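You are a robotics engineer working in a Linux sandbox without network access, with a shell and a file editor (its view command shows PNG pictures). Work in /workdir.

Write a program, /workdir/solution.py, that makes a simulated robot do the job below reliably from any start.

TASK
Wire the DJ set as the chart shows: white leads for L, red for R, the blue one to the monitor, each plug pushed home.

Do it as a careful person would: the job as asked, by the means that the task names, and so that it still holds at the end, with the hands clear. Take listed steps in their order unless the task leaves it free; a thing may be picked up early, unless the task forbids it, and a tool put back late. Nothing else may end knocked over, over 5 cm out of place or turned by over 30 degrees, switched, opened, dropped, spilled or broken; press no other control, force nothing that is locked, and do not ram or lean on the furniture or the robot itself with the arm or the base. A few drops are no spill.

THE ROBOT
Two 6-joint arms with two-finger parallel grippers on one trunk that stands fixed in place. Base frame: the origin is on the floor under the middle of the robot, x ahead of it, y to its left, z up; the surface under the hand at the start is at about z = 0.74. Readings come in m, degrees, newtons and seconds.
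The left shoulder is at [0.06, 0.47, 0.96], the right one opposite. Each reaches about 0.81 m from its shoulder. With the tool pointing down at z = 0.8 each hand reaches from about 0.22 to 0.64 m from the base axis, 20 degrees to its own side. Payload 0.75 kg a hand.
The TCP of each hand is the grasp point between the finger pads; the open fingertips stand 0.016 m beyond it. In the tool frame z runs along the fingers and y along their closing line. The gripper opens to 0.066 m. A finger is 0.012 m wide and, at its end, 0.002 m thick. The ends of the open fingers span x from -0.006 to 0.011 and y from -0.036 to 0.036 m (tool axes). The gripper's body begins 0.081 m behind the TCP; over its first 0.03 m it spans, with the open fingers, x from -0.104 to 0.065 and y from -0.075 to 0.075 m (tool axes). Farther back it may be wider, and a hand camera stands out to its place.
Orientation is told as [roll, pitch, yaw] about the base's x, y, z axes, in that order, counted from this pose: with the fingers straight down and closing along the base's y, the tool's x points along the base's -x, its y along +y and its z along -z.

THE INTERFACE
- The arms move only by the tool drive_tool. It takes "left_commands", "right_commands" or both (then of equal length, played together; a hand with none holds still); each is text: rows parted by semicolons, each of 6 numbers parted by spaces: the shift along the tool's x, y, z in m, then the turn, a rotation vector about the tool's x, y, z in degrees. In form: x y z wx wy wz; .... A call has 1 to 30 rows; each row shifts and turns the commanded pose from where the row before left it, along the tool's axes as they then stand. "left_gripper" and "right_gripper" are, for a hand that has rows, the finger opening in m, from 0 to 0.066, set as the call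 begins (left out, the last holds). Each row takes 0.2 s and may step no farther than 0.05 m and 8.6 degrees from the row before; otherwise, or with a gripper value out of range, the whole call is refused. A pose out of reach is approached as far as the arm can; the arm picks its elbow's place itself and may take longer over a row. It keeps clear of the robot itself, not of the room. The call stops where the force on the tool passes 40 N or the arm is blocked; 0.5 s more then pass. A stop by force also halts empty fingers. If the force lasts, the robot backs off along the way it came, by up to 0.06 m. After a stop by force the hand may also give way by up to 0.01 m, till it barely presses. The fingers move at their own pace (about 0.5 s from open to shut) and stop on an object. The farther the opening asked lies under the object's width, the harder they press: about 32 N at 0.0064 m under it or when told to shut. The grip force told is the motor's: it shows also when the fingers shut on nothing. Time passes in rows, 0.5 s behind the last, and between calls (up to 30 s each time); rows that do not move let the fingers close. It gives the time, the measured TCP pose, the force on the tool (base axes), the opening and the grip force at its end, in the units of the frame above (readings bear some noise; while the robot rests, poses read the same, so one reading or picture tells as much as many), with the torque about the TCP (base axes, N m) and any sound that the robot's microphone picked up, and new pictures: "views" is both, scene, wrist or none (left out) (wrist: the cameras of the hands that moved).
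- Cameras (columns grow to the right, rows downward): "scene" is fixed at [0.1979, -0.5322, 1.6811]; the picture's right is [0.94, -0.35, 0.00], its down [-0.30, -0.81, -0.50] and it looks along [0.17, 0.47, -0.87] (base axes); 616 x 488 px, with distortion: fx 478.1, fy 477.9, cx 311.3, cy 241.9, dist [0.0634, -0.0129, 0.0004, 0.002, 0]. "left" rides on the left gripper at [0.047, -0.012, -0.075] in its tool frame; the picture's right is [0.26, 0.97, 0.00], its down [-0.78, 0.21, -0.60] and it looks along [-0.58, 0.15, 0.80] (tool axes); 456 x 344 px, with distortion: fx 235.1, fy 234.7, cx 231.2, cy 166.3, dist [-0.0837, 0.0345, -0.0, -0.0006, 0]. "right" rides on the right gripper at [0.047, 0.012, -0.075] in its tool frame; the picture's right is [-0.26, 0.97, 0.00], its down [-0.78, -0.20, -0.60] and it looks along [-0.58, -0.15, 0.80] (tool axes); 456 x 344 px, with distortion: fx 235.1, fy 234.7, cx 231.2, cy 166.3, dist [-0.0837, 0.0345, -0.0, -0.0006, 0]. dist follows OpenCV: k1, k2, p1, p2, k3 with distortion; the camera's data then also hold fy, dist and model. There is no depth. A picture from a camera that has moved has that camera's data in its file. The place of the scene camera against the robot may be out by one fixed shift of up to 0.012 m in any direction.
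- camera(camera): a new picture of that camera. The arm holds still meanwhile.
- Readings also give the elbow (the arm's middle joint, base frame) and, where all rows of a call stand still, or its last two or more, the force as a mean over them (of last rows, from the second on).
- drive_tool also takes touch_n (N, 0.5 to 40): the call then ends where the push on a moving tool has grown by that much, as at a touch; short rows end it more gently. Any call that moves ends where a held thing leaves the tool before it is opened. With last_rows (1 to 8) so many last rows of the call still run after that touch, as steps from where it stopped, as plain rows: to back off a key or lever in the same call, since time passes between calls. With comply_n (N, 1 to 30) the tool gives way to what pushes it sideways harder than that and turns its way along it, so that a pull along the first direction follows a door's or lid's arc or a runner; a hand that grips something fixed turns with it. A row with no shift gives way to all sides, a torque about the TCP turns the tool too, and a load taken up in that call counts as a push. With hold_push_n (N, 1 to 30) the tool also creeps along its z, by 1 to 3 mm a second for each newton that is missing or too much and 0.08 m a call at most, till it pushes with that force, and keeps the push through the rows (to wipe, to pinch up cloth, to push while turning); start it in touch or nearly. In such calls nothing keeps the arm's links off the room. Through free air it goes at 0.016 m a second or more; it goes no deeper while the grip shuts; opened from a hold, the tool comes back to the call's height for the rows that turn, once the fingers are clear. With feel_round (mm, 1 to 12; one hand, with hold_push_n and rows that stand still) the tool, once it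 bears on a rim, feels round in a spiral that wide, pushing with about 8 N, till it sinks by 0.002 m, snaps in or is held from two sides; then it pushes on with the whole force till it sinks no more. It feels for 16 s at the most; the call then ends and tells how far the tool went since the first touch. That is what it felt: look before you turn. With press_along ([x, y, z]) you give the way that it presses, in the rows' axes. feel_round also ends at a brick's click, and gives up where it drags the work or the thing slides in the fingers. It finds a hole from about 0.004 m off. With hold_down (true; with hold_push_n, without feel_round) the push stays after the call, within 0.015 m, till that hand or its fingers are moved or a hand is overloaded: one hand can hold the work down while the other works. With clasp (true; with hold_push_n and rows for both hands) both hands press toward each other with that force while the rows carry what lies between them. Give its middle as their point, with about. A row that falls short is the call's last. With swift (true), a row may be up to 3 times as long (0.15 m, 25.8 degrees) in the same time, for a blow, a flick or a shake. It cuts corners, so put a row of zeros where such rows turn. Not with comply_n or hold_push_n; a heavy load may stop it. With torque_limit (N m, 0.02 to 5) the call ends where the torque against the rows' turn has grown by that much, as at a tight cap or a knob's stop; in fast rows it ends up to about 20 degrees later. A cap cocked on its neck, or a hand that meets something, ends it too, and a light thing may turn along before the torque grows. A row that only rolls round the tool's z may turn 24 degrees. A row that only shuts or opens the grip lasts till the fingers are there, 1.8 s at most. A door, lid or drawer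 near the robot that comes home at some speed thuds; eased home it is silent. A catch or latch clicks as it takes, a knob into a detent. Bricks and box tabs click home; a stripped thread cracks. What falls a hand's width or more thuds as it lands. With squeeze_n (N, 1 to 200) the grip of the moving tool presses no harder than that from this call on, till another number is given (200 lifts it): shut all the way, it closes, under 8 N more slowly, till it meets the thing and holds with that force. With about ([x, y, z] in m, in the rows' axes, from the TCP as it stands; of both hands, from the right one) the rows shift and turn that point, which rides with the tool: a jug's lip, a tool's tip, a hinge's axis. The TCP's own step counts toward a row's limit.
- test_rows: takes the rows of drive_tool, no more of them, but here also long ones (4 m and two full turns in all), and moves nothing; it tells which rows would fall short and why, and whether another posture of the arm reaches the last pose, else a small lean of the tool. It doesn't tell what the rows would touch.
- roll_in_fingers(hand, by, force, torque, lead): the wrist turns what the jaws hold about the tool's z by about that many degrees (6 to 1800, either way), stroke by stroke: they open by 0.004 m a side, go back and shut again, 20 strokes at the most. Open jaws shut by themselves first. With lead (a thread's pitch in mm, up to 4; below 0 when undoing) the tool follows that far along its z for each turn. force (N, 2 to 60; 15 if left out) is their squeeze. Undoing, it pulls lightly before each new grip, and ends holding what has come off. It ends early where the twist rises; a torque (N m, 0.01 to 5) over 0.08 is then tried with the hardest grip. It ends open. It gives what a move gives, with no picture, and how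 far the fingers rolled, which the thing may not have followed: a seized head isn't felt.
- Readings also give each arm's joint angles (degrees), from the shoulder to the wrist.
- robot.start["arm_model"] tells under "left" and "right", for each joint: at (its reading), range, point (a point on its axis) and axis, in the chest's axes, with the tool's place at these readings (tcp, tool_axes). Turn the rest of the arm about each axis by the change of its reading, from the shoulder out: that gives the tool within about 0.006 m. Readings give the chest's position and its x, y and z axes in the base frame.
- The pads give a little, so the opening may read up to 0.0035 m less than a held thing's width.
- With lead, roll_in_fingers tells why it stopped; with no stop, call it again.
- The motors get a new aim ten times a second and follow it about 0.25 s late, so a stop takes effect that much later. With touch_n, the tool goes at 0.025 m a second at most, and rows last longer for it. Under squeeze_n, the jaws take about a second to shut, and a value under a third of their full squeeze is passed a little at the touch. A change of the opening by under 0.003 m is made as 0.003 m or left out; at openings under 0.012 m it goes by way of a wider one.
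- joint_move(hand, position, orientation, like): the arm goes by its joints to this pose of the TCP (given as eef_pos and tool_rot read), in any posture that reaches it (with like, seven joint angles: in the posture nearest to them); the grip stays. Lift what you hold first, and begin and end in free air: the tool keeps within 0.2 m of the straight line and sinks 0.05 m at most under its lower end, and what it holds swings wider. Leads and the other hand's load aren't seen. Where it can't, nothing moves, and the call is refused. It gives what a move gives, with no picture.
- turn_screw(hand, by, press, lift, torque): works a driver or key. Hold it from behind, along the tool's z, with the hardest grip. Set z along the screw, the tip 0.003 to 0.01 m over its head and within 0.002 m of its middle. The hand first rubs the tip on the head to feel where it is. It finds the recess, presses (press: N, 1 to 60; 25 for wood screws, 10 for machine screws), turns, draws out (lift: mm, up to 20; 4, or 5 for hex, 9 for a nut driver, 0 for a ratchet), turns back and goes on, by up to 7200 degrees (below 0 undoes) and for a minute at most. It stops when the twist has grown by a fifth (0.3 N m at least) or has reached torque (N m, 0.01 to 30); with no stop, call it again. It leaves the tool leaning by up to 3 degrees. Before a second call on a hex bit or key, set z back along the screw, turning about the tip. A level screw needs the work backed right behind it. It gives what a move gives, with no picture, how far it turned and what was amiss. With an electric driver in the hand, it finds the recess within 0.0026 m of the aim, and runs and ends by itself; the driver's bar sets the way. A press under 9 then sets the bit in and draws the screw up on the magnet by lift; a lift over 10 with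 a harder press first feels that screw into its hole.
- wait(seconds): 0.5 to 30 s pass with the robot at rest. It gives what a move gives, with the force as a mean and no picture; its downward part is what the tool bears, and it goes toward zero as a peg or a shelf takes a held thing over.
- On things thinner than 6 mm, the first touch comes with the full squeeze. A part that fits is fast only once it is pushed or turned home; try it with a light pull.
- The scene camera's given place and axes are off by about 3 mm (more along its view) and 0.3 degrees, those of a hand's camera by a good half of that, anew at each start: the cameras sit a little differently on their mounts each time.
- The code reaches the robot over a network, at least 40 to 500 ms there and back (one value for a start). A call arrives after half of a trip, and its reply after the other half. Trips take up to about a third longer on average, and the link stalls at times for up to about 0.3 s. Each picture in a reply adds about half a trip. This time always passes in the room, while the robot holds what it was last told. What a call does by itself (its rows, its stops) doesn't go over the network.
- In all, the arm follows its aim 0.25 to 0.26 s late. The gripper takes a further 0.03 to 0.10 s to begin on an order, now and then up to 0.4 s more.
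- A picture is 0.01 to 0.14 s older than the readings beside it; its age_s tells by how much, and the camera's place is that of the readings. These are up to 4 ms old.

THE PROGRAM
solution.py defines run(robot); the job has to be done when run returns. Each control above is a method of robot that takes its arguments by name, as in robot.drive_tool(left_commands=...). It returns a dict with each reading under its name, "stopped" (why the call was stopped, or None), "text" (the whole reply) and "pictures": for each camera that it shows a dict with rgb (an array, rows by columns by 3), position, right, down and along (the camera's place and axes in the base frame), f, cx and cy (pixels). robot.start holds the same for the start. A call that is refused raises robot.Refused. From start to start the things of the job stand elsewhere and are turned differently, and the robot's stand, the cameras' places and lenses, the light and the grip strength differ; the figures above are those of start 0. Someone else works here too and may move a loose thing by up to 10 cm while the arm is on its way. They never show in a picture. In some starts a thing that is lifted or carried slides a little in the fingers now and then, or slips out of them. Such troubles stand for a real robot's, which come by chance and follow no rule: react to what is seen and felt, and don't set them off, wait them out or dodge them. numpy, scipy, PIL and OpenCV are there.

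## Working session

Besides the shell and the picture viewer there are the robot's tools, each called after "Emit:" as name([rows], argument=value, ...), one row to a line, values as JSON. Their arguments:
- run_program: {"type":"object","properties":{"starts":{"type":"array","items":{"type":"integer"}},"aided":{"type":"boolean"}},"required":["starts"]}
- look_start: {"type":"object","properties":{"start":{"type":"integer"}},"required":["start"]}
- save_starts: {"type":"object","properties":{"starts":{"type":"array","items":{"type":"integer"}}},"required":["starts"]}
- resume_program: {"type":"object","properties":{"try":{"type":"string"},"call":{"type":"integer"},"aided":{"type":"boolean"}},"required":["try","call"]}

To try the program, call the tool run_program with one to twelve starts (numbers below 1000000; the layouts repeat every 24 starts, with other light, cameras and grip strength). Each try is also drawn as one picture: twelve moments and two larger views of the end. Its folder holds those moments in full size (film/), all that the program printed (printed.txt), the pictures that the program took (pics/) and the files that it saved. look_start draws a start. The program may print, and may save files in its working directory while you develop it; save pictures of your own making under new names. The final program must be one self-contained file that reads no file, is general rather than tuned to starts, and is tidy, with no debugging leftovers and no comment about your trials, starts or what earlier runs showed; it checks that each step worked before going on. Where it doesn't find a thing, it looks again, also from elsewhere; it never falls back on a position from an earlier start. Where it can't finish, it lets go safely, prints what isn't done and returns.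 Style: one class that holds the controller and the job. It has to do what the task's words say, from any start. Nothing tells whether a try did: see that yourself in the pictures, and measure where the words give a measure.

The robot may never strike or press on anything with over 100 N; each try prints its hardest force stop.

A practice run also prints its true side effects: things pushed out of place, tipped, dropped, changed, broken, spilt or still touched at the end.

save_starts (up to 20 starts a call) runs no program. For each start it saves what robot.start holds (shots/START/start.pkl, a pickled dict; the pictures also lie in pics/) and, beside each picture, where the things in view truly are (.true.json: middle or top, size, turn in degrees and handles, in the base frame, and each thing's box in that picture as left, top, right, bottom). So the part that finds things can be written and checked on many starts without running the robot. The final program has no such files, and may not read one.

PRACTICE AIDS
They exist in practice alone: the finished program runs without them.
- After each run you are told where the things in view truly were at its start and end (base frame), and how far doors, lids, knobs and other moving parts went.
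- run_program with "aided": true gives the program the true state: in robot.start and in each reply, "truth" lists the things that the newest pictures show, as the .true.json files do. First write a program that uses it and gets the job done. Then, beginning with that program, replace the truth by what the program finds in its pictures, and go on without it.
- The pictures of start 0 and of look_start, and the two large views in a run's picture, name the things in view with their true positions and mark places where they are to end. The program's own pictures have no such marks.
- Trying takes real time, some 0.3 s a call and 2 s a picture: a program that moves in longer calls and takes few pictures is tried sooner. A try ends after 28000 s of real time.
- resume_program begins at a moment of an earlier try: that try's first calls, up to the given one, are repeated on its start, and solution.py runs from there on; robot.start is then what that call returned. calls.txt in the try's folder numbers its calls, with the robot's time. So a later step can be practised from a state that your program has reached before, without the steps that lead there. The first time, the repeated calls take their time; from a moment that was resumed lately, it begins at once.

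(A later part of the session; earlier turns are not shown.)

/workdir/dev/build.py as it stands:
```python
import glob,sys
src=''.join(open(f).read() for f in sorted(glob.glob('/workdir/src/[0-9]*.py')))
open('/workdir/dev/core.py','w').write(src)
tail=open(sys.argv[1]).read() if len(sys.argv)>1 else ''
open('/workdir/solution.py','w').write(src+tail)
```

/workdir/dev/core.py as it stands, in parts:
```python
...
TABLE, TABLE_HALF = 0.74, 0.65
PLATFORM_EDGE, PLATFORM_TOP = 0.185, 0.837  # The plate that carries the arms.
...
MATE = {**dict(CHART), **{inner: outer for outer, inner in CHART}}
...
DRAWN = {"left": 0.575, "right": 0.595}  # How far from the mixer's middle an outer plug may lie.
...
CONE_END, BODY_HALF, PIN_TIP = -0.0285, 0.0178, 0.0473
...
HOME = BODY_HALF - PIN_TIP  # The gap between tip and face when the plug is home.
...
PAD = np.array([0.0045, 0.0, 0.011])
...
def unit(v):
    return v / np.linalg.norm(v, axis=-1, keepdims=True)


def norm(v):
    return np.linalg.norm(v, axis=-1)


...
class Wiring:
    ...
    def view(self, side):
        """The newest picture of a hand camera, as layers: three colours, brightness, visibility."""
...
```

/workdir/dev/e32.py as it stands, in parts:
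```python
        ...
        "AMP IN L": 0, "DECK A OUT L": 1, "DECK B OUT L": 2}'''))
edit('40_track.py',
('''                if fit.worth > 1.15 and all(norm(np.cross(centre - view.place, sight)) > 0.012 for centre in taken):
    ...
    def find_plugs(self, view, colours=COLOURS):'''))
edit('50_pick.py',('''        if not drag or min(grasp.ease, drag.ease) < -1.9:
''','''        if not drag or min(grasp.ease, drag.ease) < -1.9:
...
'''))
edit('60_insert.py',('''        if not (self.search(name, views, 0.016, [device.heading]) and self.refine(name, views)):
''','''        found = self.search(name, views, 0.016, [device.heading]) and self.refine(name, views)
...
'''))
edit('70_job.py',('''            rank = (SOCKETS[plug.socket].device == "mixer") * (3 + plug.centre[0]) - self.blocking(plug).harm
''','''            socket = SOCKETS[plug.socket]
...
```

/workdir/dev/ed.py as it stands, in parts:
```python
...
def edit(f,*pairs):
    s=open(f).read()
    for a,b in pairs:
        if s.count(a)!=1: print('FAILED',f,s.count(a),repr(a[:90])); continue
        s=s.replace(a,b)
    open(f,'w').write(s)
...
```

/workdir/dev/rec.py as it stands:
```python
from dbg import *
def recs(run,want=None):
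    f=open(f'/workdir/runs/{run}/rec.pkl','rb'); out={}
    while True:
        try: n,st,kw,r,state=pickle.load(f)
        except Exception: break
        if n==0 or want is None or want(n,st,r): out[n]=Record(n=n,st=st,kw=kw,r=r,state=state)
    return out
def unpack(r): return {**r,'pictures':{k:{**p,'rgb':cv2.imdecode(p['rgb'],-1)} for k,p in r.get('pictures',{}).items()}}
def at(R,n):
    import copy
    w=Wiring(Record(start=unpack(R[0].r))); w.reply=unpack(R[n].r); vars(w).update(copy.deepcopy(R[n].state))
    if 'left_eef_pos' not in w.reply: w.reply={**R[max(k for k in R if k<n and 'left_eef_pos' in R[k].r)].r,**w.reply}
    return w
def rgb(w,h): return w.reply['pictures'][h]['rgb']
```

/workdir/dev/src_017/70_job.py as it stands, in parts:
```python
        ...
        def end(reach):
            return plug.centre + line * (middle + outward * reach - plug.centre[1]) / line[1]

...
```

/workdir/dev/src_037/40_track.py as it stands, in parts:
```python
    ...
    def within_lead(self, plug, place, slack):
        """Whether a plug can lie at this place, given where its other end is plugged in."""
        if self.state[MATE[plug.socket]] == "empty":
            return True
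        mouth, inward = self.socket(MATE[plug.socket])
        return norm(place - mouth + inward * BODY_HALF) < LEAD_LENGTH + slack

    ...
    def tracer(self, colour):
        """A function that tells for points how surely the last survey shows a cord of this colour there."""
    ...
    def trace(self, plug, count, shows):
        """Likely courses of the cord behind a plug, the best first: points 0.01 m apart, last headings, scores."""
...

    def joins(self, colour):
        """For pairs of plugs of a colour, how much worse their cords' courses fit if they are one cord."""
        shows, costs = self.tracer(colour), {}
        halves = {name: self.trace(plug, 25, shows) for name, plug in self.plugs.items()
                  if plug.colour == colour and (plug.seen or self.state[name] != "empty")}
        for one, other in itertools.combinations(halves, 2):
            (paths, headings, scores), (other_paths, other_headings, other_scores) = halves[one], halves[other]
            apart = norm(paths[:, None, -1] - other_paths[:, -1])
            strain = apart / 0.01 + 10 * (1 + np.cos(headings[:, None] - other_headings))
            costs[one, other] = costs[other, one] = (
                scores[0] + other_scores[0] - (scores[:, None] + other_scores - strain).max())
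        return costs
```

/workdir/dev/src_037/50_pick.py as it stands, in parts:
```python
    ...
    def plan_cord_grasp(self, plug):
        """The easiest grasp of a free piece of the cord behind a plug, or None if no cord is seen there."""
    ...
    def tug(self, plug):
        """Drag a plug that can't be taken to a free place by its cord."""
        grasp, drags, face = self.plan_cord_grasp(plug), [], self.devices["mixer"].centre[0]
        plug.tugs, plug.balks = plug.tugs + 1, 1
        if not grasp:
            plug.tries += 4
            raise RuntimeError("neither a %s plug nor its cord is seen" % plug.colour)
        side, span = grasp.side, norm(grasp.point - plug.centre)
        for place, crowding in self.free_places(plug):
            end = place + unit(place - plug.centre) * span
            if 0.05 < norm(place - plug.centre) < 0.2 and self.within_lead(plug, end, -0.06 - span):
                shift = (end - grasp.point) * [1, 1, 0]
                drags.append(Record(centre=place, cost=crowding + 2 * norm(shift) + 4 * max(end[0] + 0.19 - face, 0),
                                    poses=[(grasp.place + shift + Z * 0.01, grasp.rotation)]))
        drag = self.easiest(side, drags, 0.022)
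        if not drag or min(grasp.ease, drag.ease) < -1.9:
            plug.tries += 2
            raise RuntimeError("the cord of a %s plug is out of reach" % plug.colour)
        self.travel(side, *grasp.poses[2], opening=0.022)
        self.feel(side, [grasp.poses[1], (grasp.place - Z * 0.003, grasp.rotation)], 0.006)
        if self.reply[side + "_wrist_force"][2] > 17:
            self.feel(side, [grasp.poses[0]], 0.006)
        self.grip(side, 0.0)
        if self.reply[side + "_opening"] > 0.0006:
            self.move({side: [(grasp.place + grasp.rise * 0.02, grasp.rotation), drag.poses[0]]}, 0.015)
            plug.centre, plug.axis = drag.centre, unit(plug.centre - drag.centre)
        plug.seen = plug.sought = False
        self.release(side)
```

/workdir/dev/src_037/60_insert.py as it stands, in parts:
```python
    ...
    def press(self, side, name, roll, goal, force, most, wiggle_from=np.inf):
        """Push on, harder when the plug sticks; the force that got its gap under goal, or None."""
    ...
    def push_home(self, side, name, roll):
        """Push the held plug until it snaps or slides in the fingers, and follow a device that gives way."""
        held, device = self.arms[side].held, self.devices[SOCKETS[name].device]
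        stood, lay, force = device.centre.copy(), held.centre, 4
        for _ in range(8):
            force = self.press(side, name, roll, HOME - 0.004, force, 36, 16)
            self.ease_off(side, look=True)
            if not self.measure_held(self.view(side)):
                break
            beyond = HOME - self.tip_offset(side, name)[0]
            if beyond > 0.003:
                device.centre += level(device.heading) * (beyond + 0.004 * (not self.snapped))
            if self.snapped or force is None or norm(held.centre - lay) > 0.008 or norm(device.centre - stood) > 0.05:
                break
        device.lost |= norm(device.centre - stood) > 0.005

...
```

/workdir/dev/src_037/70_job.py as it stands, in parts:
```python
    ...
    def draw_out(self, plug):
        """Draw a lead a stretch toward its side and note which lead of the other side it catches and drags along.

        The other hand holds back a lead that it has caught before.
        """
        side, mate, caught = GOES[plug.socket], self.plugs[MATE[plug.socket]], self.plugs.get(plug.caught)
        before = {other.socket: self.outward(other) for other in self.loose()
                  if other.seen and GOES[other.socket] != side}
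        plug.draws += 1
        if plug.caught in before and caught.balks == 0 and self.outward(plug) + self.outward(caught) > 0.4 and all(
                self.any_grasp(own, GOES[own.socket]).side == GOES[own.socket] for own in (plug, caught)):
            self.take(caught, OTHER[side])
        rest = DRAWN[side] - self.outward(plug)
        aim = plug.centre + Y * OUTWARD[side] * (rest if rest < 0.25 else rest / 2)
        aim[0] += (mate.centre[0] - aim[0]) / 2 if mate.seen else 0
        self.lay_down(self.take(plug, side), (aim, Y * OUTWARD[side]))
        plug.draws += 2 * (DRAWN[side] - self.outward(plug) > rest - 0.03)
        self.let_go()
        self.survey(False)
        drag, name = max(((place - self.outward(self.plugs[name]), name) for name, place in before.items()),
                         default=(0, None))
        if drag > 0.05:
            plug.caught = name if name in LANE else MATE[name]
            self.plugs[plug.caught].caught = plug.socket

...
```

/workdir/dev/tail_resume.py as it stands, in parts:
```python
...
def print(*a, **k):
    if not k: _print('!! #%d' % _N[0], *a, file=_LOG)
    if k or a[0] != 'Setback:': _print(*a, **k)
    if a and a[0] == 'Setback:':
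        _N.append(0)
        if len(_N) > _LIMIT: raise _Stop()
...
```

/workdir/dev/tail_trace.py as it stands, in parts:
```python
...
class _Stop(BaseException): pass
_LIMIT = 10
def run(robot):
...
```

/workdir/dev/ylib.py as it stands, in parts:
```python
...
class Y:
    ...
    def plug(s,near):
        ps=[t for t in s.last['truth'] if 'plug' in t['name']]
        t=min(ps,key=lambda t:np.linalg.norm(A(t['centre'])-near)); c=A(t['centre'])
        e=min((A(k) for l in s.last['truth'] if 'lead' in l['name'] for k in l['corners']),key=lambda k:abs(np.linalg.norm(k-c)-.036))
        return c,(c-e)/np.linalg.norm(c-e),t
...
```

```bash
cd /workdir/dev; python3 - <<'EOF'
from ed import *
edit('60_insert.py',
("""        for _ in range(8):
            force = self.press(side, name, roll, HOME - 0.004, force, 36, 16)
""","""        shallow = (held.centre - PAD) @ np.cross(Y, held.axis) > 0.0035  # A wiggle would throw such a grip off.
        for _ in range(8):
            force = self.press(side, name, roll, HOME - 0.004, force, *((24,) if shallow else (36, 16)))
"""))
edit('70_job.py',
("""        plug.draws += 2 * (DRAWN""","""        plug.tries = 0
        plug.draws += 2 * (DRAWN"""))
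edit('40_track.py',
("""    def joins(self, colour):""","""    def overhang(self, plug):
        \"\"\"How much of a lead runs on beyond the table's edge; the plug then counts as lying at the edge.\"\"\"
        def beyond(points):
            aside = np.abs(points[:, 1] - self.devices["mixer"].centre[1])
            return (points[:, 0] < PLATFORM_EDGE + 0.01) | (aside > TABLE_HALF - 0.015)

        mate, shows = self.plugs[MATE[plug.socket]], self.tracer(plug.colour)
        if not mate.seen and self.state[mate.socket] == "empty":
            return 0
        course = self.trace(mate, 50, lambda points: np.maximum(shows(points), beyond(points)))[0][0]
        count = np.argmax(beyond(course))
        if count < 10 or not beyond(course)[-1] or min(shows(course[k:count]).mean() for k in (0, count - 6)) < 0.7:
            return 0
        plug.axis = unit(course[count] - course[count - 2])
        plug.centre = course[count] - plug.axis * CONE_END
        return (51 - count) * 0.01

    def joins(self, colour):"""))
edit('50_pick.py',
("""        grasp, drags, face = self.plan_cord_grasp(plug), [], self.devices["mixer"].centre[0]
""","""        hanging = self.overhang(plug)
        grasp, drags, face = self.plan_cord_grasp(plug), [], self.devices["mixer"].centre[0]
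"""),
("""            end = place + unit(place - plug.centre) * span
            if 0.05 < norm(place - plug.centre) < 0.2 and self.within_lead(plug, end, -0.06 - span):
""","""            end = place + unit(place - plug.centre) * (span + hanging)
            if 0.05 < norm(place - plug.centre) < 0.2 and self.within_lead(plug, end, -0.06 - span - hanging):
"""),
("""shift + Z * 0.01, grasp.rotation)]))""","""shift + Z * lift, grasp.rotation)]))"""),
("""        side, span = grasp.side, norm(grasp.point - plug.centre)
""","""        side, span, lift = grasp.side, norm(grasp.point - plug.centre), 0.01 + hanging / 3
"""),
("""grasp.rise * 0.02, grasp.rotation), drag.poses[0]]""","""grasp.rise * (lift + 0.01), grasp.rotation), drag.poses[0]]"""))
EOF
python3 build.py; cat > t40.py <<'EOF'
from rec import *
import copy,glob,sys,time
def survey_at(run,n):
    R=recs(run,lambda k,st,r: n-40<k<=n+1 and (r.get('pictures') or k>=n))
    ns=[k for k in sorted(R) if k and k<=n and 'survey' in R[k].st]
    last=[ns[-1]]
    for k in ns[::-1][1:]:
        if last[-1]-k<=2: last.append(k)
        else: break
    w=at(R,n); vars(w).update(copy.deepcopy(R[n+1].state)); w.overview=[]
    for k in last:
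        u=at(R,k); w.overview+=[u.view(h) for h in u.reply['pictures']]
    return w
if __name__=='__main__':
  for n in (602,629,643,678,715):
    w=survey_at('037_start11',n); p=w.plugs['DECK B OUT L']; h=w.overhang(p); print(n,len(w.overview),h,p.centre.round(3),p.axis.round(2))
    if h:
        g=w.plan_cord_grasp(p); print('   ',g and (g.side,g.ease,g.point.round(3)))
EOF
OMP_NUM_THREADS=1 python3 t40.py
```

```text
602 25 0.18 [ 0.16 -0.26  0.74] [-0.99 -0.12  0.  ]
    ('right', np.float64(0.6035375245023366), array([ 0.21, -0.25,  0.74]))
629 6 0.18 [ 0.16 -0.25  0.74] [-1.  0.  0.]
    ('right', np.float32(0.94321495), array([ 0.21, -0.25,  0.74]))
643 6 0.18 [ 0.17 -0.25  0.74] [-0.99 -0.12  0.  ]
    ('right', np.float32(0.88777596), array([ 0.21, -0.24,  0.74]))
678 12 0.18 [ 0.17 -0.25  0.74] [-0.99 -0.12  0.  ]
    ('right', np.float32(0.9429262), array([ 0.23, -0.24,  0.74]))
715 31 0.18 [ 0.16 -0.26  0.74] [-0.99 -0.12  0.  ]
    ('right', np.float64(0.5967975630776038), array([ 0.21, -0.25,  0.74]))
```

```bash
cd /workdir/dev; python3 resume.py 037_start11 678
```

```text
(no output)
```

Emit:
resume_program(try="037_start11", call=678)

```text
start 11: the program ran to its end; ended at 2424 s after 154 calls; force stops 0; side effects: none; picture: runs/038_start11/film.png
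truly, at the start (base frame, m): white lead middle [0.426, -0.103, 0.745]; white plug middle [0.311, 0.154, 0.747], turned -141.0 degrees; white plug middle [0.467, -0.379, 0.747], turned -3.0 degrees; red lead middle [0.395, 0.049, 0.743]; red plug middle [0.378, 0.333, 0.747], turned 172.0 degrees; red plug middle [0.413, -0.234, 0.747], turned 11.0 degrees; white lead middle [0.468, -0.019, 0.743]; white plug middle [0.436, 0.262, 0.747], turned 179.0 degrees; white plug middle [0.498, -0.301, 0.747], turned 12.0 degrees; red lead middle [0.444, -0.068, 0.744]; red plug middle [0.496, 0.209, 0.747], turned 168.0 degrees; red plug middle [0.407, -0.349, 0.747], turned -7.0 degrees; blue lead middle [0.319, -0.003, 0.743]; blue plug middle [0.322, 0.28, 0.747], turned 8.0 degrees; blue plug middle [0.306, -0.284, 0.747], turned 173.0 degrees; white lead middle [0.281, 0.096, 0.743]
truly, at the end (base frame, m): white lead middle [0.374, 0.198, 0.764]; white plug middle [0.517, 0.237, 0.785], turned 90.0 degrees; white plug middle [0.518, 0.105, 0.785], turned 91.0 degrees; red lead middle [0.404, -0.263, 0.759]; red plug middle [0.517, -0.075, 0.785], turned -35.0 degrees; red plug middle [0.517, -0.447, 0.785], turned 94.0 degrees; white lead middle [0.438, -0.253, 0.779]; white plug middle [0.518, -0.12, 0.785], turned 87.0 degrees; white plug middle [0.517, -0.252, 0.785], turned -90.0 degrees; red lead middle [0.369, -0.261, 0.76]; red plug middle [0.518, -0.165, 0.785], turned 88.0 degrees; red plug middle [0.517, -0.298, 0.785], turned 103.0 degrees; blue lead middle [0.366, 0.183, 0.759]; blue plug middle [0.46, 0.363, 0.785], turned 90.0 degrees; blue plug middle [0.518, 0.015, 0.785], turned 95.0 degrees; white lead middle [0.399, -0.217, 0.76]
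```

```bash
cd /workdir/dev; grep -E "NOTE|== |^!!|tug" ../runs/038_start11/log.txt | cut -c1-150 | uniq | head -60
```

```text
  NOTE bL:307,-238,-94?
  NOTE bL:386,-354,-82
== NEXT #8 bL:386,-354,-82 ease 0.95 missing
  NOTE bL:386,-354,-82?
!! #9 Setback: a white plug is not where it was
  NOTE bL:386,-354,-82?
== NEXT #43 bL:386,-354,-82? tug missing bL:386,-354,-82?
#44 t2060.0 tug>travel>move r[ 210.5 -243.7  829.1] F[-3 -4  1] o22.0   
#45 t2063.5 tug>feel r[ 211.  -245.   757.2] F[-6 -9 15] o21.3   
#46 t2064.9 tug>grip r[ 211.3 -244.   757. ] F[-5 -8 15] o3.5   
#47 t2070.6 tug>move r[ 458.2 -153.   829.9] F[-9 -6  1] o3.5   
#48 t2072.0 tug>release>grip r[ 458.7 -153.5  829.7] F[-7 -6  0] o26.5   
#49 t2074.8 tug>release>move r[ 477.8 -149.5  919. ] F[-2 -1 -2] o26.5   
  NOTE bL:241,-231,-162?
  NOTE bL:369,-155,-121
== NEXT #71 bL:369,-155,-121 ease 0.56 missing
  NOTE bL:369,-155,-121?
!! #73 Setback: a white plug is not where it was
  NOTE bL:369,-155,-121?
  NOTE bL:489,-52,-173
== NEXT #93 bL:489,-52,-173 tug missing
#94 t2286.3 tug>travel>move l[ 233.   426.3 1003.8] F[ 5 -1  1] o65.5   
#95 t2293.0 tug>travel>move r[ 252.2 -216.8  837.6] F[-3 -3  0] o21.5   
#96 t2294.1 tug>travel>move r[ 252.6 -202.4  828.8] F[-3 -3  1] o21.5   
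#97 t2297.5 tug>feel r[ 253.8 -203.1  757.6] F[-3 -5  6] o21.0   
#98 t2298.7 tug>grip r[ 254.1 -202.6  757.5] F[-4 -6 11] o3.2   
#99 t2304.4 tug>move r[ 496.7 -313.2  829.1] F[-8 -1  1] o3.2   
#100 t2305.8 tug>release>grip r[ 498.  -314.4  829.4] F[-8 -1  1] o26.2   
#101 t2308.4 tug>release>move r[ 521.3 -318.3  930.6] F[-10  -2  -2] o26.2   
  NOTE bL:234,-296,-163
== NEXT #105 bL:234,-296,-163 ease 0.88 missing
  NOTE bL:233,-295,-163
== RESULT DECK B OUT L home device [ 519.3 -278.6  785.8]
== INSPECT MONITOR IN home gap -29.0
== INSPECT DECK A OUT L home gap -30.3
== INSPECT DECK A OUT R home gap -29.6
== INSPECT CH 1 L home gap -30.2
== INSPECT CH 1 R home gap -29.5
== INSPECT BOOTH home gap -29.5
== INSPECT MAIN L home gap -29.8
== INSPECT MAIN R home gap -28.4
== INSPECT CH 2 L home gap -30.1
== INSPECT CH 2 R home gap -29.6
== INSPECT DECK B OUT L home gap -30.2
== INSPECT DECK B OUT R home gap -37.2
== INSPECT AMP IN L home gap -30.3
== INSPECT AMP IN R home gap -29.0
== END {'MONITOR IN': 'checked', 'DECK A OUT L': 'checked', 'DECK A OUT R': 'checked', 'CH 1 L': 'checked', 'CH 1 R': 'checked', 'BOOTH': 'checked', '
```

```bash
cd /workdir/dev; python3 - <<'EOF'
from ed import *
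edit('50_pick.py',
("""            end = place + unit(place - plug.centre) * (span + hanging)
            if 0.05 < norm(place - plug.centre) < 0.2 and self.within_lead(plug, end, -0.06 - span - hanging):
                shift = (end - grasp.point) * [1, 1, 0]
                drags.append(Record(centre=place, cost=crowding + 2 * norm(shift) + 4 * max(end[0] + 0.19 - face, 0),
                                    poses=[(grasp.place + shift + Z * lift, grasp.rotation)]))
""","""            end, far = place + unit(place - plug.centre) * (span + hanging), norm(place - plug.centre)
            if 0.05 < far < 0.2 and self.within_lead(plug, end, -0.06 - span - hanging):
                cost = crowding + (8 * (0.2 - far) if hanging else 2 * far) + 4 * max(end[0] + 0.19 - face, 0)
                shift = (end - grasp.point) * [1, 1, 0] + Z * lift
                drags.append(Record(centre=place, cost=cost, poses=[(grasp.place + shift, grasp.rotation)]))
"""))
EOF
grep -n "def tug" -A32 ../src/50_pick.py
```

```text
189:    def tug(self, plug):
190-        """Drag a plug that can't be taken to a free place by its cord."""
191-        hanging = self.overhang(plug)
192-        grasp, drags, face = self.plan_cord_grasp(plug), [], self.devices["mixer"].centre[0]
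193-        plug.tugs, plug.balks = plug.tugs + 1, 1
194-        if not grasp:
195-            plug.tries += 4
196-            raise RuntimeError("neither a %s plug nor its cord is seen" % plug.colour)
197-        side, span, lift = grasp.side, norm(grasp.point - plug.centre), 0.01 + hanging / 3
198-        for place, crowding in self.free_places(plug):
199-            end, far = place + unit(place - plug.centre) * (span + hanging), norm(place - plug.centre)
200-            if 0.05 < far < 0.2 and self.within_lead(plug, end, -0.06 - span - hanging):
201-                cost = crowding + (8 * (0.2 - far) if hanging else 2 * far) + 4 * max(end[0] + 0.19 - face, 0)
202-                shift = (end - grasp.point) * [1, 1, 0] + Z * lift
203-                drags.append(Record(centre=place, cost=cost, poses=[(grasp.place + shift, grasp.rotation)]))
204-        drag = self.easiest(side, drags, 0.022)
205-        if not drag or min(grasp.ease, drag.ease) < -1.9:
206-            plug.tries += 2
207-            raise RuntimeError("the cord of a %s plug is out of reach" % plug.colour)
208-        self.travel(side, *grasp.poses[2], opening=0.022)
209-        self.feel(side, [grasp.poses[1], (grasp.place - Z * 0.003, grasp.rotation)], 0.006)
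210-        if self.reply[side + "_wrist_force"][2] > 17:
211-            self.feel(side, [grasp.poses[0]], 0.006)
212-        self.grip(side, 0.0)
213-        if self.reply[side + "_opening"] > 0.0006:
214-            self.move({side: [(grasp.place + grasp.rise * (lift + 0.01), grasp.rotation), drag.poses[0]]}, 0.015)
215-            plug.centre, plug.axis = drag.centre, unit(plug.centre - drag.centre)
216-        plug.seen = plug.sought = False
217-        self.release(side)
```

```bash
cd /workdir/dev; python3 - <<'EOF'
from ed import *
edit('50_pick.py',
("""                cost = crowding + (8 * (0.2 - far) if hanging else 2 * far) + 4 * max(end[0] + 0.19 - face, 0)
                shift = (end - grasp.point) * [1, 1, 0] + Z * lift
                drags.append(Record(centre=place, cost=cost, poses=[(grasp.place + shift, grasp.rotation)]))
""","""                shift = (end - grasp.point) * [1, 1, 0]
                cost = crowding + (4 * (0.2 - far) if hanging else 2 * norm(shift)) + 4 * max(end[0] + 0.19 - face, 0)
                drags.append(Record(centre=place, cost=cost, poses=[(grasp.place + shift + Z * lift, grasp.rotation)]))
"""))
EOF
sed -i 's/^_LIMIT = 10/_LIMIT = 16/' tail_trace.py; python3 build.py tail_trace.py; python3 lint.py; rm -rf src_039; cp -r ../src src_039; du -sh ../runs; df -h /workdir | tail -1
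```

```text
undefined self.* set() unused methods set()
unused globals set()
long [] 1786
12G	../runs
/dev/vda        252G   13G   69G  16% /
```

Emit:
run_program(starts=[24,25,26,27,31,32,37,40,43,44,45,47], aided=true)

```text
start 24: the program ran to its end; ended at 1555 s after 622 calls; force stops 0; side effects: none; picture: runs/039_start24/film.png
truly, at the start (base frame, m): white lead middle [0.482, -0.047, 0.743]; white plug middle [0.465, 0.236, 0.747], turned 8.0 degrees; white plug middle [0.499, -0.33, 0.747], turned 8.0 degrees; red lead middle [0.387, 0.043, 0.743]; red plug middle [0.377, 0.325, 0.747], turned 33.0 degrees; red plug middle [0.389, -0.238, 0.747], turned 7.0 degrees; white lead middle [0.395, -0.094, 0.744]; white plug middle [0.355, 0.187, 0.747], turned 12.0 degrees; white plug middle [0.421, -0.378, 0.747], turned -177.0 degrees; red lead middle [0.335, 0.096, 0.743]; red plug middle [0.328, 0.38, 0.747], turned 176.0 degrees; red plug middle [0.342, -0.188, 0.747], turned 177.0 degrees; blue lead middle [0.307, -0.113, 0.743]; blue plug middle [0.311, 0.172, 0.747], turned 0.0 degrees; blue plug middle [0.31, -0.396, 0.747], turned 178.0 degrees; white lead middle [0.282, 0.008, 0.743]
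truly, at the end (base frame, m): white lead middle [0.39, -0.222, 0.761]; white plug middle [0.518, -0.12, 0.785], turned 87.0 degrees; white plug middle [0.518, -0.257, 0.785], turned -95.0 degrees; red lead middle [0.392, -0.267, 0.762]; red plug middle [0.518, -0.165, 0.785], turned 84.0 degrees; red plug middle [0.518, -0.302, 0.785], turned 91.0 degrees; white lead middle [0.383, 0.194, 0.763]; white plug middle [0.518, 0.236, 0.785], turned -87.0 degrees; white plug middle [0.518, 0.105, 0.785], turned 92.0 degrees; red lead middle [0.398, -0.263, 0.764]; red plug middle [0.517, -0.075, 0.785], turned -87.0 degrees; red plug middle [0.517, -0.447, 0.785], turned 89.0 degrees; blue lead middle [0.392, 0.187, 0.768]; blue plug middle [0.518, 0.368, 0.785], turned 87.0 degrees; blue plug middle [0.518, 0.015, 0.785], turned 91.0 degrees; white lead middle [0.397, -0.213, 0.766]
All plugs are home.

start 25: the program ran to its end; ended at 2416 s after 816 calls; force stops 2, the hardest at 51 N; side effects: none; picture: runs/039_start25/film.png
truly, at the start (base frame, m): white lead middle [0.545, 0.084, 0.743]; white plug middle [0.545, 0.368, 0.747], turned 4.0 degrees; white plug middle [0.545, -0.2, 0.747], turned 5.0 degrees; red lead middle [0.495, 0.135, 0.743]; red plug middle [0.511, 0.419, 0.747], turned 169.0 degrees; red plug middle [0.48, -0.148, 0.747], turned 0.0 degrees; white lead middle [0.417, 0.005, 0.744]; white plug middle [0.416, 0.288, 0.747], turned 178.0 degrees; white plug middle [0.404, -0.278, 0.747], turned -5.0 degrees; red lead middle [0.419, 0.139, 0.745]; red plug middle [0.442, 0.417, 0.747], turned -174.0 degrees; red plug middle [0.323, -0.125, 0.747], turned -28.0 degrees; blue lead middle [0.402, -0.027, 0.743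]; blue plug middle [0.368, 0.255, 0.747], turned 1.0 degrees; blue plug middle [0.442, -0.306, 0.747], turned 180.0 degrees; white lead middle [0.288, 0.221, 0.745]
truly, at the end (base frame, m): white lead middle [0.419, -0.025, 0.758]; white plug middle [0.567, 0.03, 0.785], turned 79.0 degrees; red lead middle [0.42, -0.094, 0.762]; red plug middle [0.568, -0.015, 0.785], turned 89.0 degrees; white lead middle [0.457, 0.272, 0.762]; white plug middle [0.568, 0.386, 0.785], turned 80.0 degrees; white plug middle [0.567, 0.255, 0.785], turned -91.0 degrees; red lead middle [0.451, -0.11, 0.767]; red plug middle [0.568, 0.075, 0.785], turned -87.0 degrees; red plug middle [0.568, -0.301, 0.785], turned -90.0 degrees; blue lead middle [0.437, 0.339, 0.765]; blue plug middle [0.563, 0.521, 0.785], turned -84.0 degrees; blue plug middle [0.566, 0.165, 0.785], turned -90.0 degrees; white lead middle [0.447, -0.068, 0.773]; white plug middle [0.568, 0.12, 0.785], turned -88.0 degrees; white plug middle [0.568, -0.256, 0.785], turned -92.0 degrees
All plugs are home.

start 26: the program ran to its end; ended at 1673 s after 653 calls; force stops 0; side effects: none; picture: runs/039_start26/film.png
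truly, at the start (base frame, m): white lead middle [0.439, -0.156, 0.744]; white plug middle [0.494, 0.118, 0.747], turned -17.0 degrees; white plug middle [0.436, -0.438, 0.747], turned -178.0 degrees; red lead middle [0.462, -0.001, 0.743]; red plug middle [0.439, 0.281, 0.747], turned 178.0 degrees; red plug middle [0.479, -0.283, 0.747], turned -4.0 degrees; white lead middle [0.37, -0.062, 0.744]; white plug middle [0.371, 0.219, 0.747], turned 174.0 degrees; white plug middle [0.374, -0.346, 0.747], turned -1.0 degrees; red lead middle [0.377, 0.098, 0.743]; red plug middle [0.414, 0.378, 0.747], turned 170.0 degrees; red plug middle [0.348, -0.182, 0.747], turned 177.0 degrees; blue lead middle [0.328, -0.072, 0.744]; blue plug middle [0.397, 0.2, 0.752], turned -14.0 degrees; blue plug middle [0.319, -0.354, 0.747], turned 178.0 degrees; white lead middle [0.288, 0.053, 0.743]
truly, at the end (base frame, m): white lead middle [0.398, -0.236, 0.762]; white plug middle [0.518, -0.253, 0.785], turned -95.0 degrees; red lead middle [0.392, -0.252, 0.762]; red plug middle [0.518, -0.298, 0.785], turned 148.0 degrees; white lead middle [0.368, 0.17, 0.761]; white plug middle [0.518, 0.242, 0.785], turned -81.0 degrees; white plug middle [0.517, 0.105, 0.785], turned 102.0 degrees; red lead middle [0.399, -0.26, 0.761]; red plug middle [0.518, -0.448, 0.785], turned 92.0 degrees; blue lead middle [0.392, 0.188, 0.759]; blue plug middle [0.517, 0.36, 0.785], turned 89.0 degrees; blue plug middle [0.518, 0.015, 0.785], turned 92.0 degrees; white lead middle [0.402, -0.229, 0.763]; white plug middle [0.517, -0.03, 0.785], turned -73.0 degrees; white plug middle [0.518, -0.403, 0.785], turned 106.0 degrees; red lead middle [0.367, 0.145, 0.764]
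All plugs are home.

start 27: the program ran to its end; ended at 1633 s after 659 calls; force stops 1, the hardest at 40 N; side effects: none; picture: runs/039_start27/film.png
truly, at the start (base frame, m): white lead middle [0.464, -0.063, 0.743]; white plug middle [0.471, 0.221, 0.747], turned 3.0 degrees; white plug middle [0.457, -0.347, 0.747], turned 4.0 degrees; red lead middle [0.494, 0.094, 0.743]; red plug middle [0.496, 0.379, 0.747], turned 172.0 degrees; red plug middle [0.495, -0.189, 0.747], turned 3.0 degrees; white lead middle [0.396, -0.029, 0.743]; white plug middle [0.403, 0.254, 0.747], turned 150.0 degrees; white plug middle [0.407, -0.313, 0.747], turned 9.0 degrees; red lead middle [0.356, 0.189, 0.743]; red plug middle [0.382, 0.471, 0.747], turned 172.0 degrees; red plug middle [0.345, -0.093, 0.747], turned 178.0 degrees; blue lead middle [0.3, 0.15, 0.743]; blue plug middle [0.298, 0.435, 0.747], turned 5.0 degrees; blue plug middle [0.3, -0.133, 0.747], turned 178.0 degrees; white lead middle [0.366, 0.082, 0.743]
truly, at the end (base frame, m): white lead middle [0.409, -0.136, 0.766]; white plug middle [0.518, -0.02, 0.785], turned 89.0 degrees; white plug middle [0.517, -0.16, 0.785], turned 91.0 degrees; red lead middle [0.405, -0.182, 0.763]; red plug middle [0.518, -0.065, 0.785], turned 88.0 degrees; red plug middle [0.517, -0.205, 0.785], turned 93.0 degrees; white lead middle [0.371, 0.273, 0.761]; white plug middle [0.517, 0.34, 0.785], turned 21.0 degrees; white plug middle [0.518, 0.205, 0.785], turned 95.0 degrees; red lead middle [0.411, -0.174, 0.761]; red plug middle [0.518, 0.025, 0.785], turned 87.0 degrees; red plug middle [0.518, -0.38, 0.785], turned 90.0 degrees; blue lead middle [0.389, 0.285, 0.77]; blue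 plug middle [0.518, 0.459, 0.785], turned -90.0 degrees; blue plug middle [0.518, 0.115, 0.785], turned 92.0 degrees; white lead middle [0.411, -0.137, 0.765]
All plugs are home.

start 31: the program ran to its end; ended at 1796 s after 705 calls; force stops 0; side effects: none; picture: runs/039_start31/film.png
truly, at the start (base frame, m): white lead middle [0.471, 0.09, 0.743]; white plug middle [0.474, 0.374, 0.747], turned 4.0 degrees; white plug middle [0.468, -0.194, 0.747], turned 4.0 degrees; red lead middle [0.412, 0.156, 0.744]; red plug middle [0.409, 0.44, 0.747], turned -179.0 degrees; red plug middle [0.407, -0.128, 0.747], turned -4.0 degrees; white lead middle [0.411, -0.028, 0.743]; white plug middle [0.383, 0.248, 0.747], turned 88.0 degrees; white plug middle [0.391, -0.305, 0.747], turned -17.0 degrees; red lead middle [0.358, 0.135, 0.744]; red plug middle [0.378, 0.419, 0.747], turned -3.0 degrees; red plug middle [0.312, -0.144, 0.747], turned 175.0 degrees; blue lead middle [0.335, 0.029, 0.744]; blue plug middle [0.296, 0.308, 0.747], turned -129.0 degrees; blue plug middle [0.352, -0.252, 0.747], turned 177.0 degrees; white lead middle [0.295, 0.13, 0.743]
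truly, at the end (base frame, m): white lead middle [0.367, -0.076, 0.762]; white plug middle [0.518, -0.02, 0.785], turned 89.0 degrees; white plug middle [0.518, -0.152, 0.785], turned 98.0 degrees; red lead middle [0.369, -0.126, 0.763]; red plug middle [0.517, -0.197, 0.785], turned 92.0 degrees; white lead middle [0.377, 0.286, 0.762]; white plug middle [0.517, 0.338, 0.785], turned 60.0 degrees; white plug middle [0.516, 0.205, 0.785], turned -109.0 degrees; red lead middle [0.402, -0.161, 0.76]; red plug middle [0.516, 0.025, 0.785], turned 89.0 degrees; red plug middle [0.518, -0.348, 0.785], turned 92.0 degrees; blue lead middle [0.391, 0.277, 0.765]; blue plug middle [0.517, 0.46, 0.785], turned -90.0 degrees; blue plug middle [0.517, 0.115, 0.785], turned 101.0 degrees; white lead middle [0.399, -0.117, 0.76]; white plug middle [0.518, 0.07, 0.785], turned 86.0 degrees
All plugs are home.

start 32: the program ran to its end; ended at 2019 s after 747 calls; force stops 0; side effects: none; picture: runs/039_start32/film.png
truly, at the start (base frame, m): white lead middle [0.445, -0.106, 0.744]; white plug middle [0.467, 0.173, 0.747], turned -39.0 degrees; white plug middle [0.459, -0.388, 0.747], turned 178.0 degrees; red lead middle [0.475, 0.014, 0.743]; red plug middle [0.45, 0.296, 0.747], turned 147.0 degrees; red plug middle [0.517, -0.267, 0.747], turned 10.0 degrees; white lead middle [0.388, -0.094, 0.743]; white plug middle [0.391, 0.19, 0.747], turned 172.0 degrees; white plug middle [0.388, -0.378, 0.747], turned 6.0 degrees; red lead middle [0.349, 0.016, 0.743]; red plug middle [0.346, 0.3, 0.747], turned 176.0 degrees; red plug middle [0.374, -0.265, 0.747], turned -173.0 degrees; blue lead middle [0.315, -0.103, 0.744]; blue plug middle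 [0.273, 0.177, 0.747], turned -141.0 degrees; blue plug middle [0.342, -0.386, 0.747], turned 20.0 degrees; white lead middle [0.287, 0.02, 0.743]
truly, at the end (base frame, m): white lead middle [0.408, -0.256, 0.761]; white plug middle [0.517, -0.12, 0.785], turned 83.0 degrees; white plug middle [0.518, -0.254, 0.785], turned -104.0 degrees; red lead middle [0.399, -0.278, 0.76]; red plug middle [0.518, -0.165, 0.785], turned -89.0 degrees; red plug middle [0.518, -0.299, 0.785], turned -91.0 degrees; white lead middle [0.37, 0.17, 0.761]; white plug middle [0.518, 0.238, 0.785], turned -80.0 degrees; white plug middle [0.517, 0.105, 0.785], turned -98.0 degrees; red lead middle [0.401, -0.27, 0.765]; red plug middle [0.517, -0.075, 0.785], turned -86.0 degrees; red plug middle [0.518, -0.463, 0.785], turned 117.0 degrees; blue lead middle [0.392, 0.186, 0.76]; blue plug middle [0.518, 0.359, 0.785], turned 90.0 degrees; blue plug middle [0.518, 0.015, 0.785], turned 91.0 degrees; white lead middle [0.402, -0.224, 0.77]
All plugs are home.

start 37: the program ran to its end; ended at 2021 s after 685 calls; force stops 0; side effects: none; picture: runs/039_start37/film.png
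truly, at the start (base frame, m): white lead middle [0.489, -0.065, 0.744]; white plug middle [0.457, 0.216, 0.747], turned 12.0 degrees; white plug middle [0.499, -0.347, 0.747], turned -175.0 degrees; red lead middle [0.458, 0.037, 0.745]; red plug middle [0.421, 0.317, 0.747], turned -172.0 degrees; red plug middle [0.47, -0.244, 0.747], turned 0.0 degrees; white lead middle [0.393, -0.052, 0.743]; white plug middle [0.386, 0.232, 0.747], turned 175.0 degrees; white plug middle [0.402, -0.336, 0.747], turned 7.0 degrees; red lead middle [0.358, -0.065, 0.743]; red plug middle [0.348, 0.219, 0.747], turned 177.0 degrees; red plug middle [0.367, -0.349, 0.747], turned 178.0 degrees; blue lead middle [0.315, -0.048, 0.743]; blue plug middle [0.311, 0.237, 0.747], turned 6.0 degrees; blue plug middle [0.317, -0.331, 0.747], turned 178.0 degrees; white lead middle [0.264, 0.049, 0.743]
truly, at the end (base frame, m): white lead middle [0.4, -0.247, 0.761]; white plug middle [0.517, -0.12, 0.785], turned 87.0 degrees; white plug middle [0.518, -0.259, 0.785], turned -96.0 degrees; red lead middle [0.392, -0.267, 0.762]; red plug middle [0.517, -0.165, 0.785], turned -89.0 degrees; red plug middle [0.518, -0.304, 0.785], turned -91.0 degrees; white lead middle [0.368, 0.16, 0.758]; white plug middle [0.518, 0.237, 0.785], turned -91.0 degrees; white plug middle [0.517, 0.105, 0.785], turned -90.0 degrees; red lead middle [0.365, 0.12, 0.765]; red plug middle [0.517, 0.192, 0.785], turned -85.0 degrees; red plug middle [0.518, 0.06, 0.785], turned -98.0 degrees; blue lead middle [0.39, 0.178, 0.762]; blue plug middle [0.51, 0.38, 0.785], turned -67.0 degrees; blue plug middle [0.518, 0.015, 0.785], turned 92.0 degrees; white lead middle [0.398, -0.222, 0.765]
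All plugs are home.

start 40: the program ran to its end; ended at 1706 s after 652 calls; force stops 0; side effects: none; picture: runs/039_start40/film.png
truly, at the start (base frame, m): white lead middle [0.482, -0.093, 0.743]; white plug middle [0.484, 0.191, 0.747], turned 4.0 degrees; white plug middle [0.48, -0.377, 0.747], turned 4.0 degrees; red lead middle [0.409, 0.063, 0.743]; red plug middle [0.407, 0.348, 0.747], turned 171.0 degrees; red plug middle [0.413, -0.22, 0.747], turned 4.0 degrees; white lead middle [0.369, -0.095, 0.743]; white plug middle [0.377, 0.188, 0.747], turned 174.0 degrees; white plug middle [0.362, -0.38, 0.747], turned 2.0 degrees; red lead middle [0.334, 0.045, 0.745]; red plug middle [0.345, 0.326, 0.747], turned 2.0 degrees; red plug middle [0.232, -0.207, 0.747], turned 153.0 degrees; blue lead middle [0.317, -0.06, 0.743]; blue plug middle [0.31, 0.225, 0.747], turned 5.0 degrees; blue plug middle [0.321, -0.343, 0.747], turned 179.0 degrees; white lead middle [0.29, 0.043, 0.744]
truly, at the end (base frame, m): white lead middle [0.384, -0.212, 0.763]; red lead middle [0.377, -0.264, 0.76]; white lead middle [0.384, 0.195, 0.763]; white plug middle [0.518, 0.241, 0.785], turned 87.0 degrees; white plug middle [0.518, 0.105, 0.785], turned 94.0 degrees; red lead middle [0.399, -0.26, 0.768]; red plug middle [0.518, -0.075, 0.785], turned 76.0 degrees; red plug middle [0.517, -0.448, 0.785], turned 92.0 degrees; blue lead middle [0.388, 0.189, 0.763]; blue plug middle [0.518, 0.015, 0.785], turned 92.0 degrees; white lead middle [0.396, -0.212, 0.768]; white plug middle [0.518, -0.03, 0.785], turned 89.0 degrees; white plug middle [0.516, -0.402, 0.785], turned -93.0 degrees; red lead middle [0.366, 0.135, 0.762]; red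 plug middle [0.518, 0.196, 0.785], turned -87.0 degrees; red plug middle [0.518, 0.06, 0.785], turned -94.0 degrees
All plugs are home.

start 43: the program ran to its end; ended at 1790 s after 657 calls; force stops 0; side effects: none; picture: runs/039_start43/film.png
truly, at the start (base frame, m): white lead middle [0.462, 0.062, 0.744]; white plug middle [0.459, 0.346, 0.747], turned -175.0 degrees; white plug middle [0.459, -0.223, 0.747], turned 1.0 degrees; red lead middle [0.446, 0.168, 0.743]; red plug middle [0.388, 0.446, 0.747], turned -179.0 degrees; red plug middle [0.499, -0.112, 0.747], turned 11.0 degrees; white lead middle [0.402, -0.087, 0.743]; white plug middle [0.32, 0.173, 0.752], turned 91.0 degrees; white plug middle [0.402, -0.368, 0.747], turned 35.0 degrees; red lead middle [0.35, 0.098, 0.743]; red plug middle [0.346, 0.382, 0.747], turned 175.0 degrees; red plug middle [0.354, -0.186, 0.747], turned 176.0 degrees; blue lead middle [0.31, 0.101, 0.743]; blue plug middle [0.312, 0.386, 0.747], turned 2.0 degrees; blue plug middle [0.305, -0.182, 0.747], turned 177.0 degrees; white lead middle [0.298, 0.139, 0.745]
truly, at the end (base frame, m): white lead middle [0.366, -0.083, 0.761]; white plug middle [0.518, -0.02, 0.785], turned 89.0 degrees; white plug middle [0.514, -0.159, 0.785], turned 98.0 degrees; red lead middle [0.367, -0.132, 0.762]; red plug middle [0.517, -0.065, 0.785], turned -87.0 degrees; red plug middle [0.515, -0.204, 0.785], turned -91.0 degrees; white lead middle [0.377, 0.292, 0.759]; white plug middle [0.518, 0.344, 0.785], turned 88.0 degrees; white plug middle [0.518, 0.205, 0.785], turned 94.0 degrees; red lead middle [0.403, -0.162, 0.76]; red plug middle [0.518, 0.025, 0.785], turned 88.0 degrees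; red plug middle [0.518, -0.349, 0.785], turned 90.0 degrees; blue lead middle [0.387, 0.282, 0.763]; blue plug middle [0.51, 0.467, 0.785], turned 98.0 degrees; blue plug middle [0.518, 0.115, 0.785], turned -96.0 degrees; white lead middle [0.399, -0.117, 0.762]
All plugs are home.

start 44: the program ran to its end; ended at 1437 s after 605 calls; force stops 0; side effects: none; picture: runs/039_start44/film.png
truly, at the start (base frame, m): white lead middle [0.436, -0.022, 0.744]; white plug middle [0.497, 0.243, 0.747], turned -42.0 degrees; white plug middle [0.434, -0.302, 0.747], turned 174.0 degrees; red lead middle [0.431, 0.167, 0.745]; red plug middle [0.455, 0.449, 0.747], turned 176.0 degrees; red plug middle [0.405, -0.112, 0.747], turned -30.0 degrees; white lead middle [0.393, -0.01, 0.743]; white plug middle [0.386, 0.274, 0.747], turned 170.0 degrees; white plug middle [0.403, -0.294, 0.747], turned 7.0 degrees; red lead middle [0.342, 0.17, 0.743]; red plug middle [0.344, 0.452, 0.747], turned -180.0 degrees; red plug middle [0.293, -0.107, 0.747], turned -38.0 degrees; blue lead middle [0.323, 0.011, 0.743]; blue plug middle [0.308, 0.293, 0.747], turned 3.0 degrees; blue plug middle [0.362, -0.268, 0.747], turned -176.0 degrees; white lead middle [0.281, 0.154, 0.743]
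truly, at the end (base frame, m): white lead middle [0.407, -0.158, 0.763]; white plug middle [0.518, -0.02, 0.785], turned 89.0 degrees; white plug middle [0.518, -0.153, 0.785], turned 100.0 degrees; red lead middle [0.377, -0.167, 0.764]; red plug middle [0.518, -0.065, 0.785], turned -91.0 degrees; red plug middle [0.518, -0.198, 0.785], turned -89.0 degrees; white lead middle [0.381, 0.294, 0.762]; white plug middle [0.517, 0.342, 0.785], turned 88.0 degrees; white plug middle [0.518, 0.205, 0.785], turned 94.0 degrees; red lead middle [0.403, -0.166, 0.763]; red plug middle [0.517, 0.025, 0.785], turned 89.0 degrees; red plug middle [0.518, -0.364, 0.785], turned 90.0 degrees; blue lead middle [0.389, 0.281, 0.764]; blue plug middle [0.517, 0.458, 0.785], turned -89.0 degrees; blue plug middle [0.518, 0.115, 0.785], turned -96.0 degrees; white lead middle [0.403, -0.13, 0.766]
All plugs are home.

start 45: the program ran to its end; ended at 1871 s after 752 calls; force stops 0; side effects: none; picture: runs/039_start45/film.png
truly, at the start (base frame, m): white lead middle [0.459, -0.126, 0.743]; white plug middle [0.459, 0.158, 0.747], turned 4.0 degrees; white plug middle [0.459, -0.41, 0.747], turned 5.0 degrees; red lead middle [0.426, 0.031, 0.743]; red plug middle [0.423, 0.315, 0.747], turned 173.0 degrees; red plug middle [0.431, -0.253, 0.747], turned 4.0 degrees; white lead middle [0.391, -0.066, 0.743]; white plug middle [0.385, 0.218, 0.747], turned 175.0 degrees; white plug middle [0.399, -0.35, 0.747], turned 7.0 degrees; red lead middle [0.347, -0.058, 0.743]; red plug middle [0.34, 0.225, 0.747], turned -9.0 degrees; red plug middle [0.355, -0.342, 0.747], turned -179.0 degrees; blue lead middle [0.326, -0.154, 0.743]; blue plug middle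 [0.309, 0.13, 0.747], turned -19.0 degrees; blue plug middle [0.341, -0.437, 0.747], turned -177.0 degrees; white lead middle [0.319, 0.053, 0.743]
truly, at the end (base frame, m): white lead middle [0.384, -0.221, 0.761]; white plug middle [0.518, -0.12, 0.785], turned -76.0 degrees; white plug middle [0.517, -0.259, 0.785], turned -92.0 degrees; red lead middle [0.372, -0.247, 0.759]; red plug middle [0.518, -0.165, 0.785], turned 86.0 degrees; red plug middle [0.518, -0.304, 0.785], turned 92.0 degrees; white lead middle [0.376, 0.179, 0.759]; white plug middle [0.517, 0.237, 0.785], turned -76.0 degrees; white plug middle [0.518, 0.105, 0.785], turned -95.0 degrees; red lead middle [0.404, -0.271, 0.772]; red plug middle [0.518, -0.075, 0.785], turned -99.0 degrees; red plug middle [0.517, -0.466, 0.785], turned -89.0 degrees; blue lead middle [0.372, 0.175, 0.762]; blue plug middle [0.48, 0.36, 0.785], turned 97.0 degrees; blue plug middle [0.518, 0.015, 0.785], turned 92.0 degrees; white lead middle [0.403, -0.225, 0.771]
All plugs are home.

start 47: the program ran to its end; ended at 1761 s after 673 calls; force stops 0; side effects: none; picture: runs/039_start47/film.png
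truly, at the start (base frame, m): white lead middle [0.469, 0.122, 0.746]; white plug middle [0.503, 0.38, 0.747], turned -36.0 degrees; white plug middle [0.51, -0.151, 0.747], turned 178.0 degrees; red lead middle [0.449, 0.265, 0.744]; red plug middle [0.433, 0.549, 0.747], turned 4.0 degrees; red plug middle [0.465, -0.018, 0.751], turned -162.0 degrees; white lead middle [0.475, 0.046, 0.743]; white plug middle [0.543, 0.322, 0.747], turned 131.0 degrees; white plug middle [0.416, -0.232, 0.747], turned -2.0 degrees; red lead middle [0.401, 0.147, 0.743]; red plug middle [0.392, 0.431, 0.747], turned 176.0 degrees; red plug middle [0.409, -0.137, 0.747], turned 177.0 degrees; blue lead middle [0.361, 0.068, 0.743]; blue plug middle [0.356, 0.352, 0.747], turned 5.0 degrees; blue plug middle [0.364, -0.216, 0.747], turned 179.0 degrees; white lead middle [0.323, 0.186, 0.743]
truly, at the end (base frame, m): white lead middle [0.431, -0.029, 0.761]; white plug middle [0.567, 0.08, 0.785], turned 95.0 degrees; white plug middle [0.567, -0.057, 0.785], turned 89.0 degrees; red lead middle [0.418, -0.032, 0.763]; red plug middle [0.568, 0.035, 0.785], turned -89.0 degrees; red plug middle [0.568, -0.102, 0.785], turned -92.0 degrees; white lead middle [0.42, 0.367, 0.761]; white plug middle [0.567, 0.438, 0.785], turned 87.0 degrees; white plug middle [0.568, 0.305, 0.785], turned 96.0 degrees; red lead middle [0.457, -0.069, 0.767]; red plug middle [0.568, 0.125, 0.785], turned -87.0 degrees; red plug middle [0.568, -0.27, 0.785], turned -103.0 degrees; blue lead middle [0.423, 0.346, 0.766]; blue plug middle [0.54, 0.544, 0.785], turned -52.0 degrees; blue plug middle [0.568, 0.215, 0.785], turned 95.0 degrees; white lead middle [0.455, -0.027, 0.768]
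All plugs are home.
```

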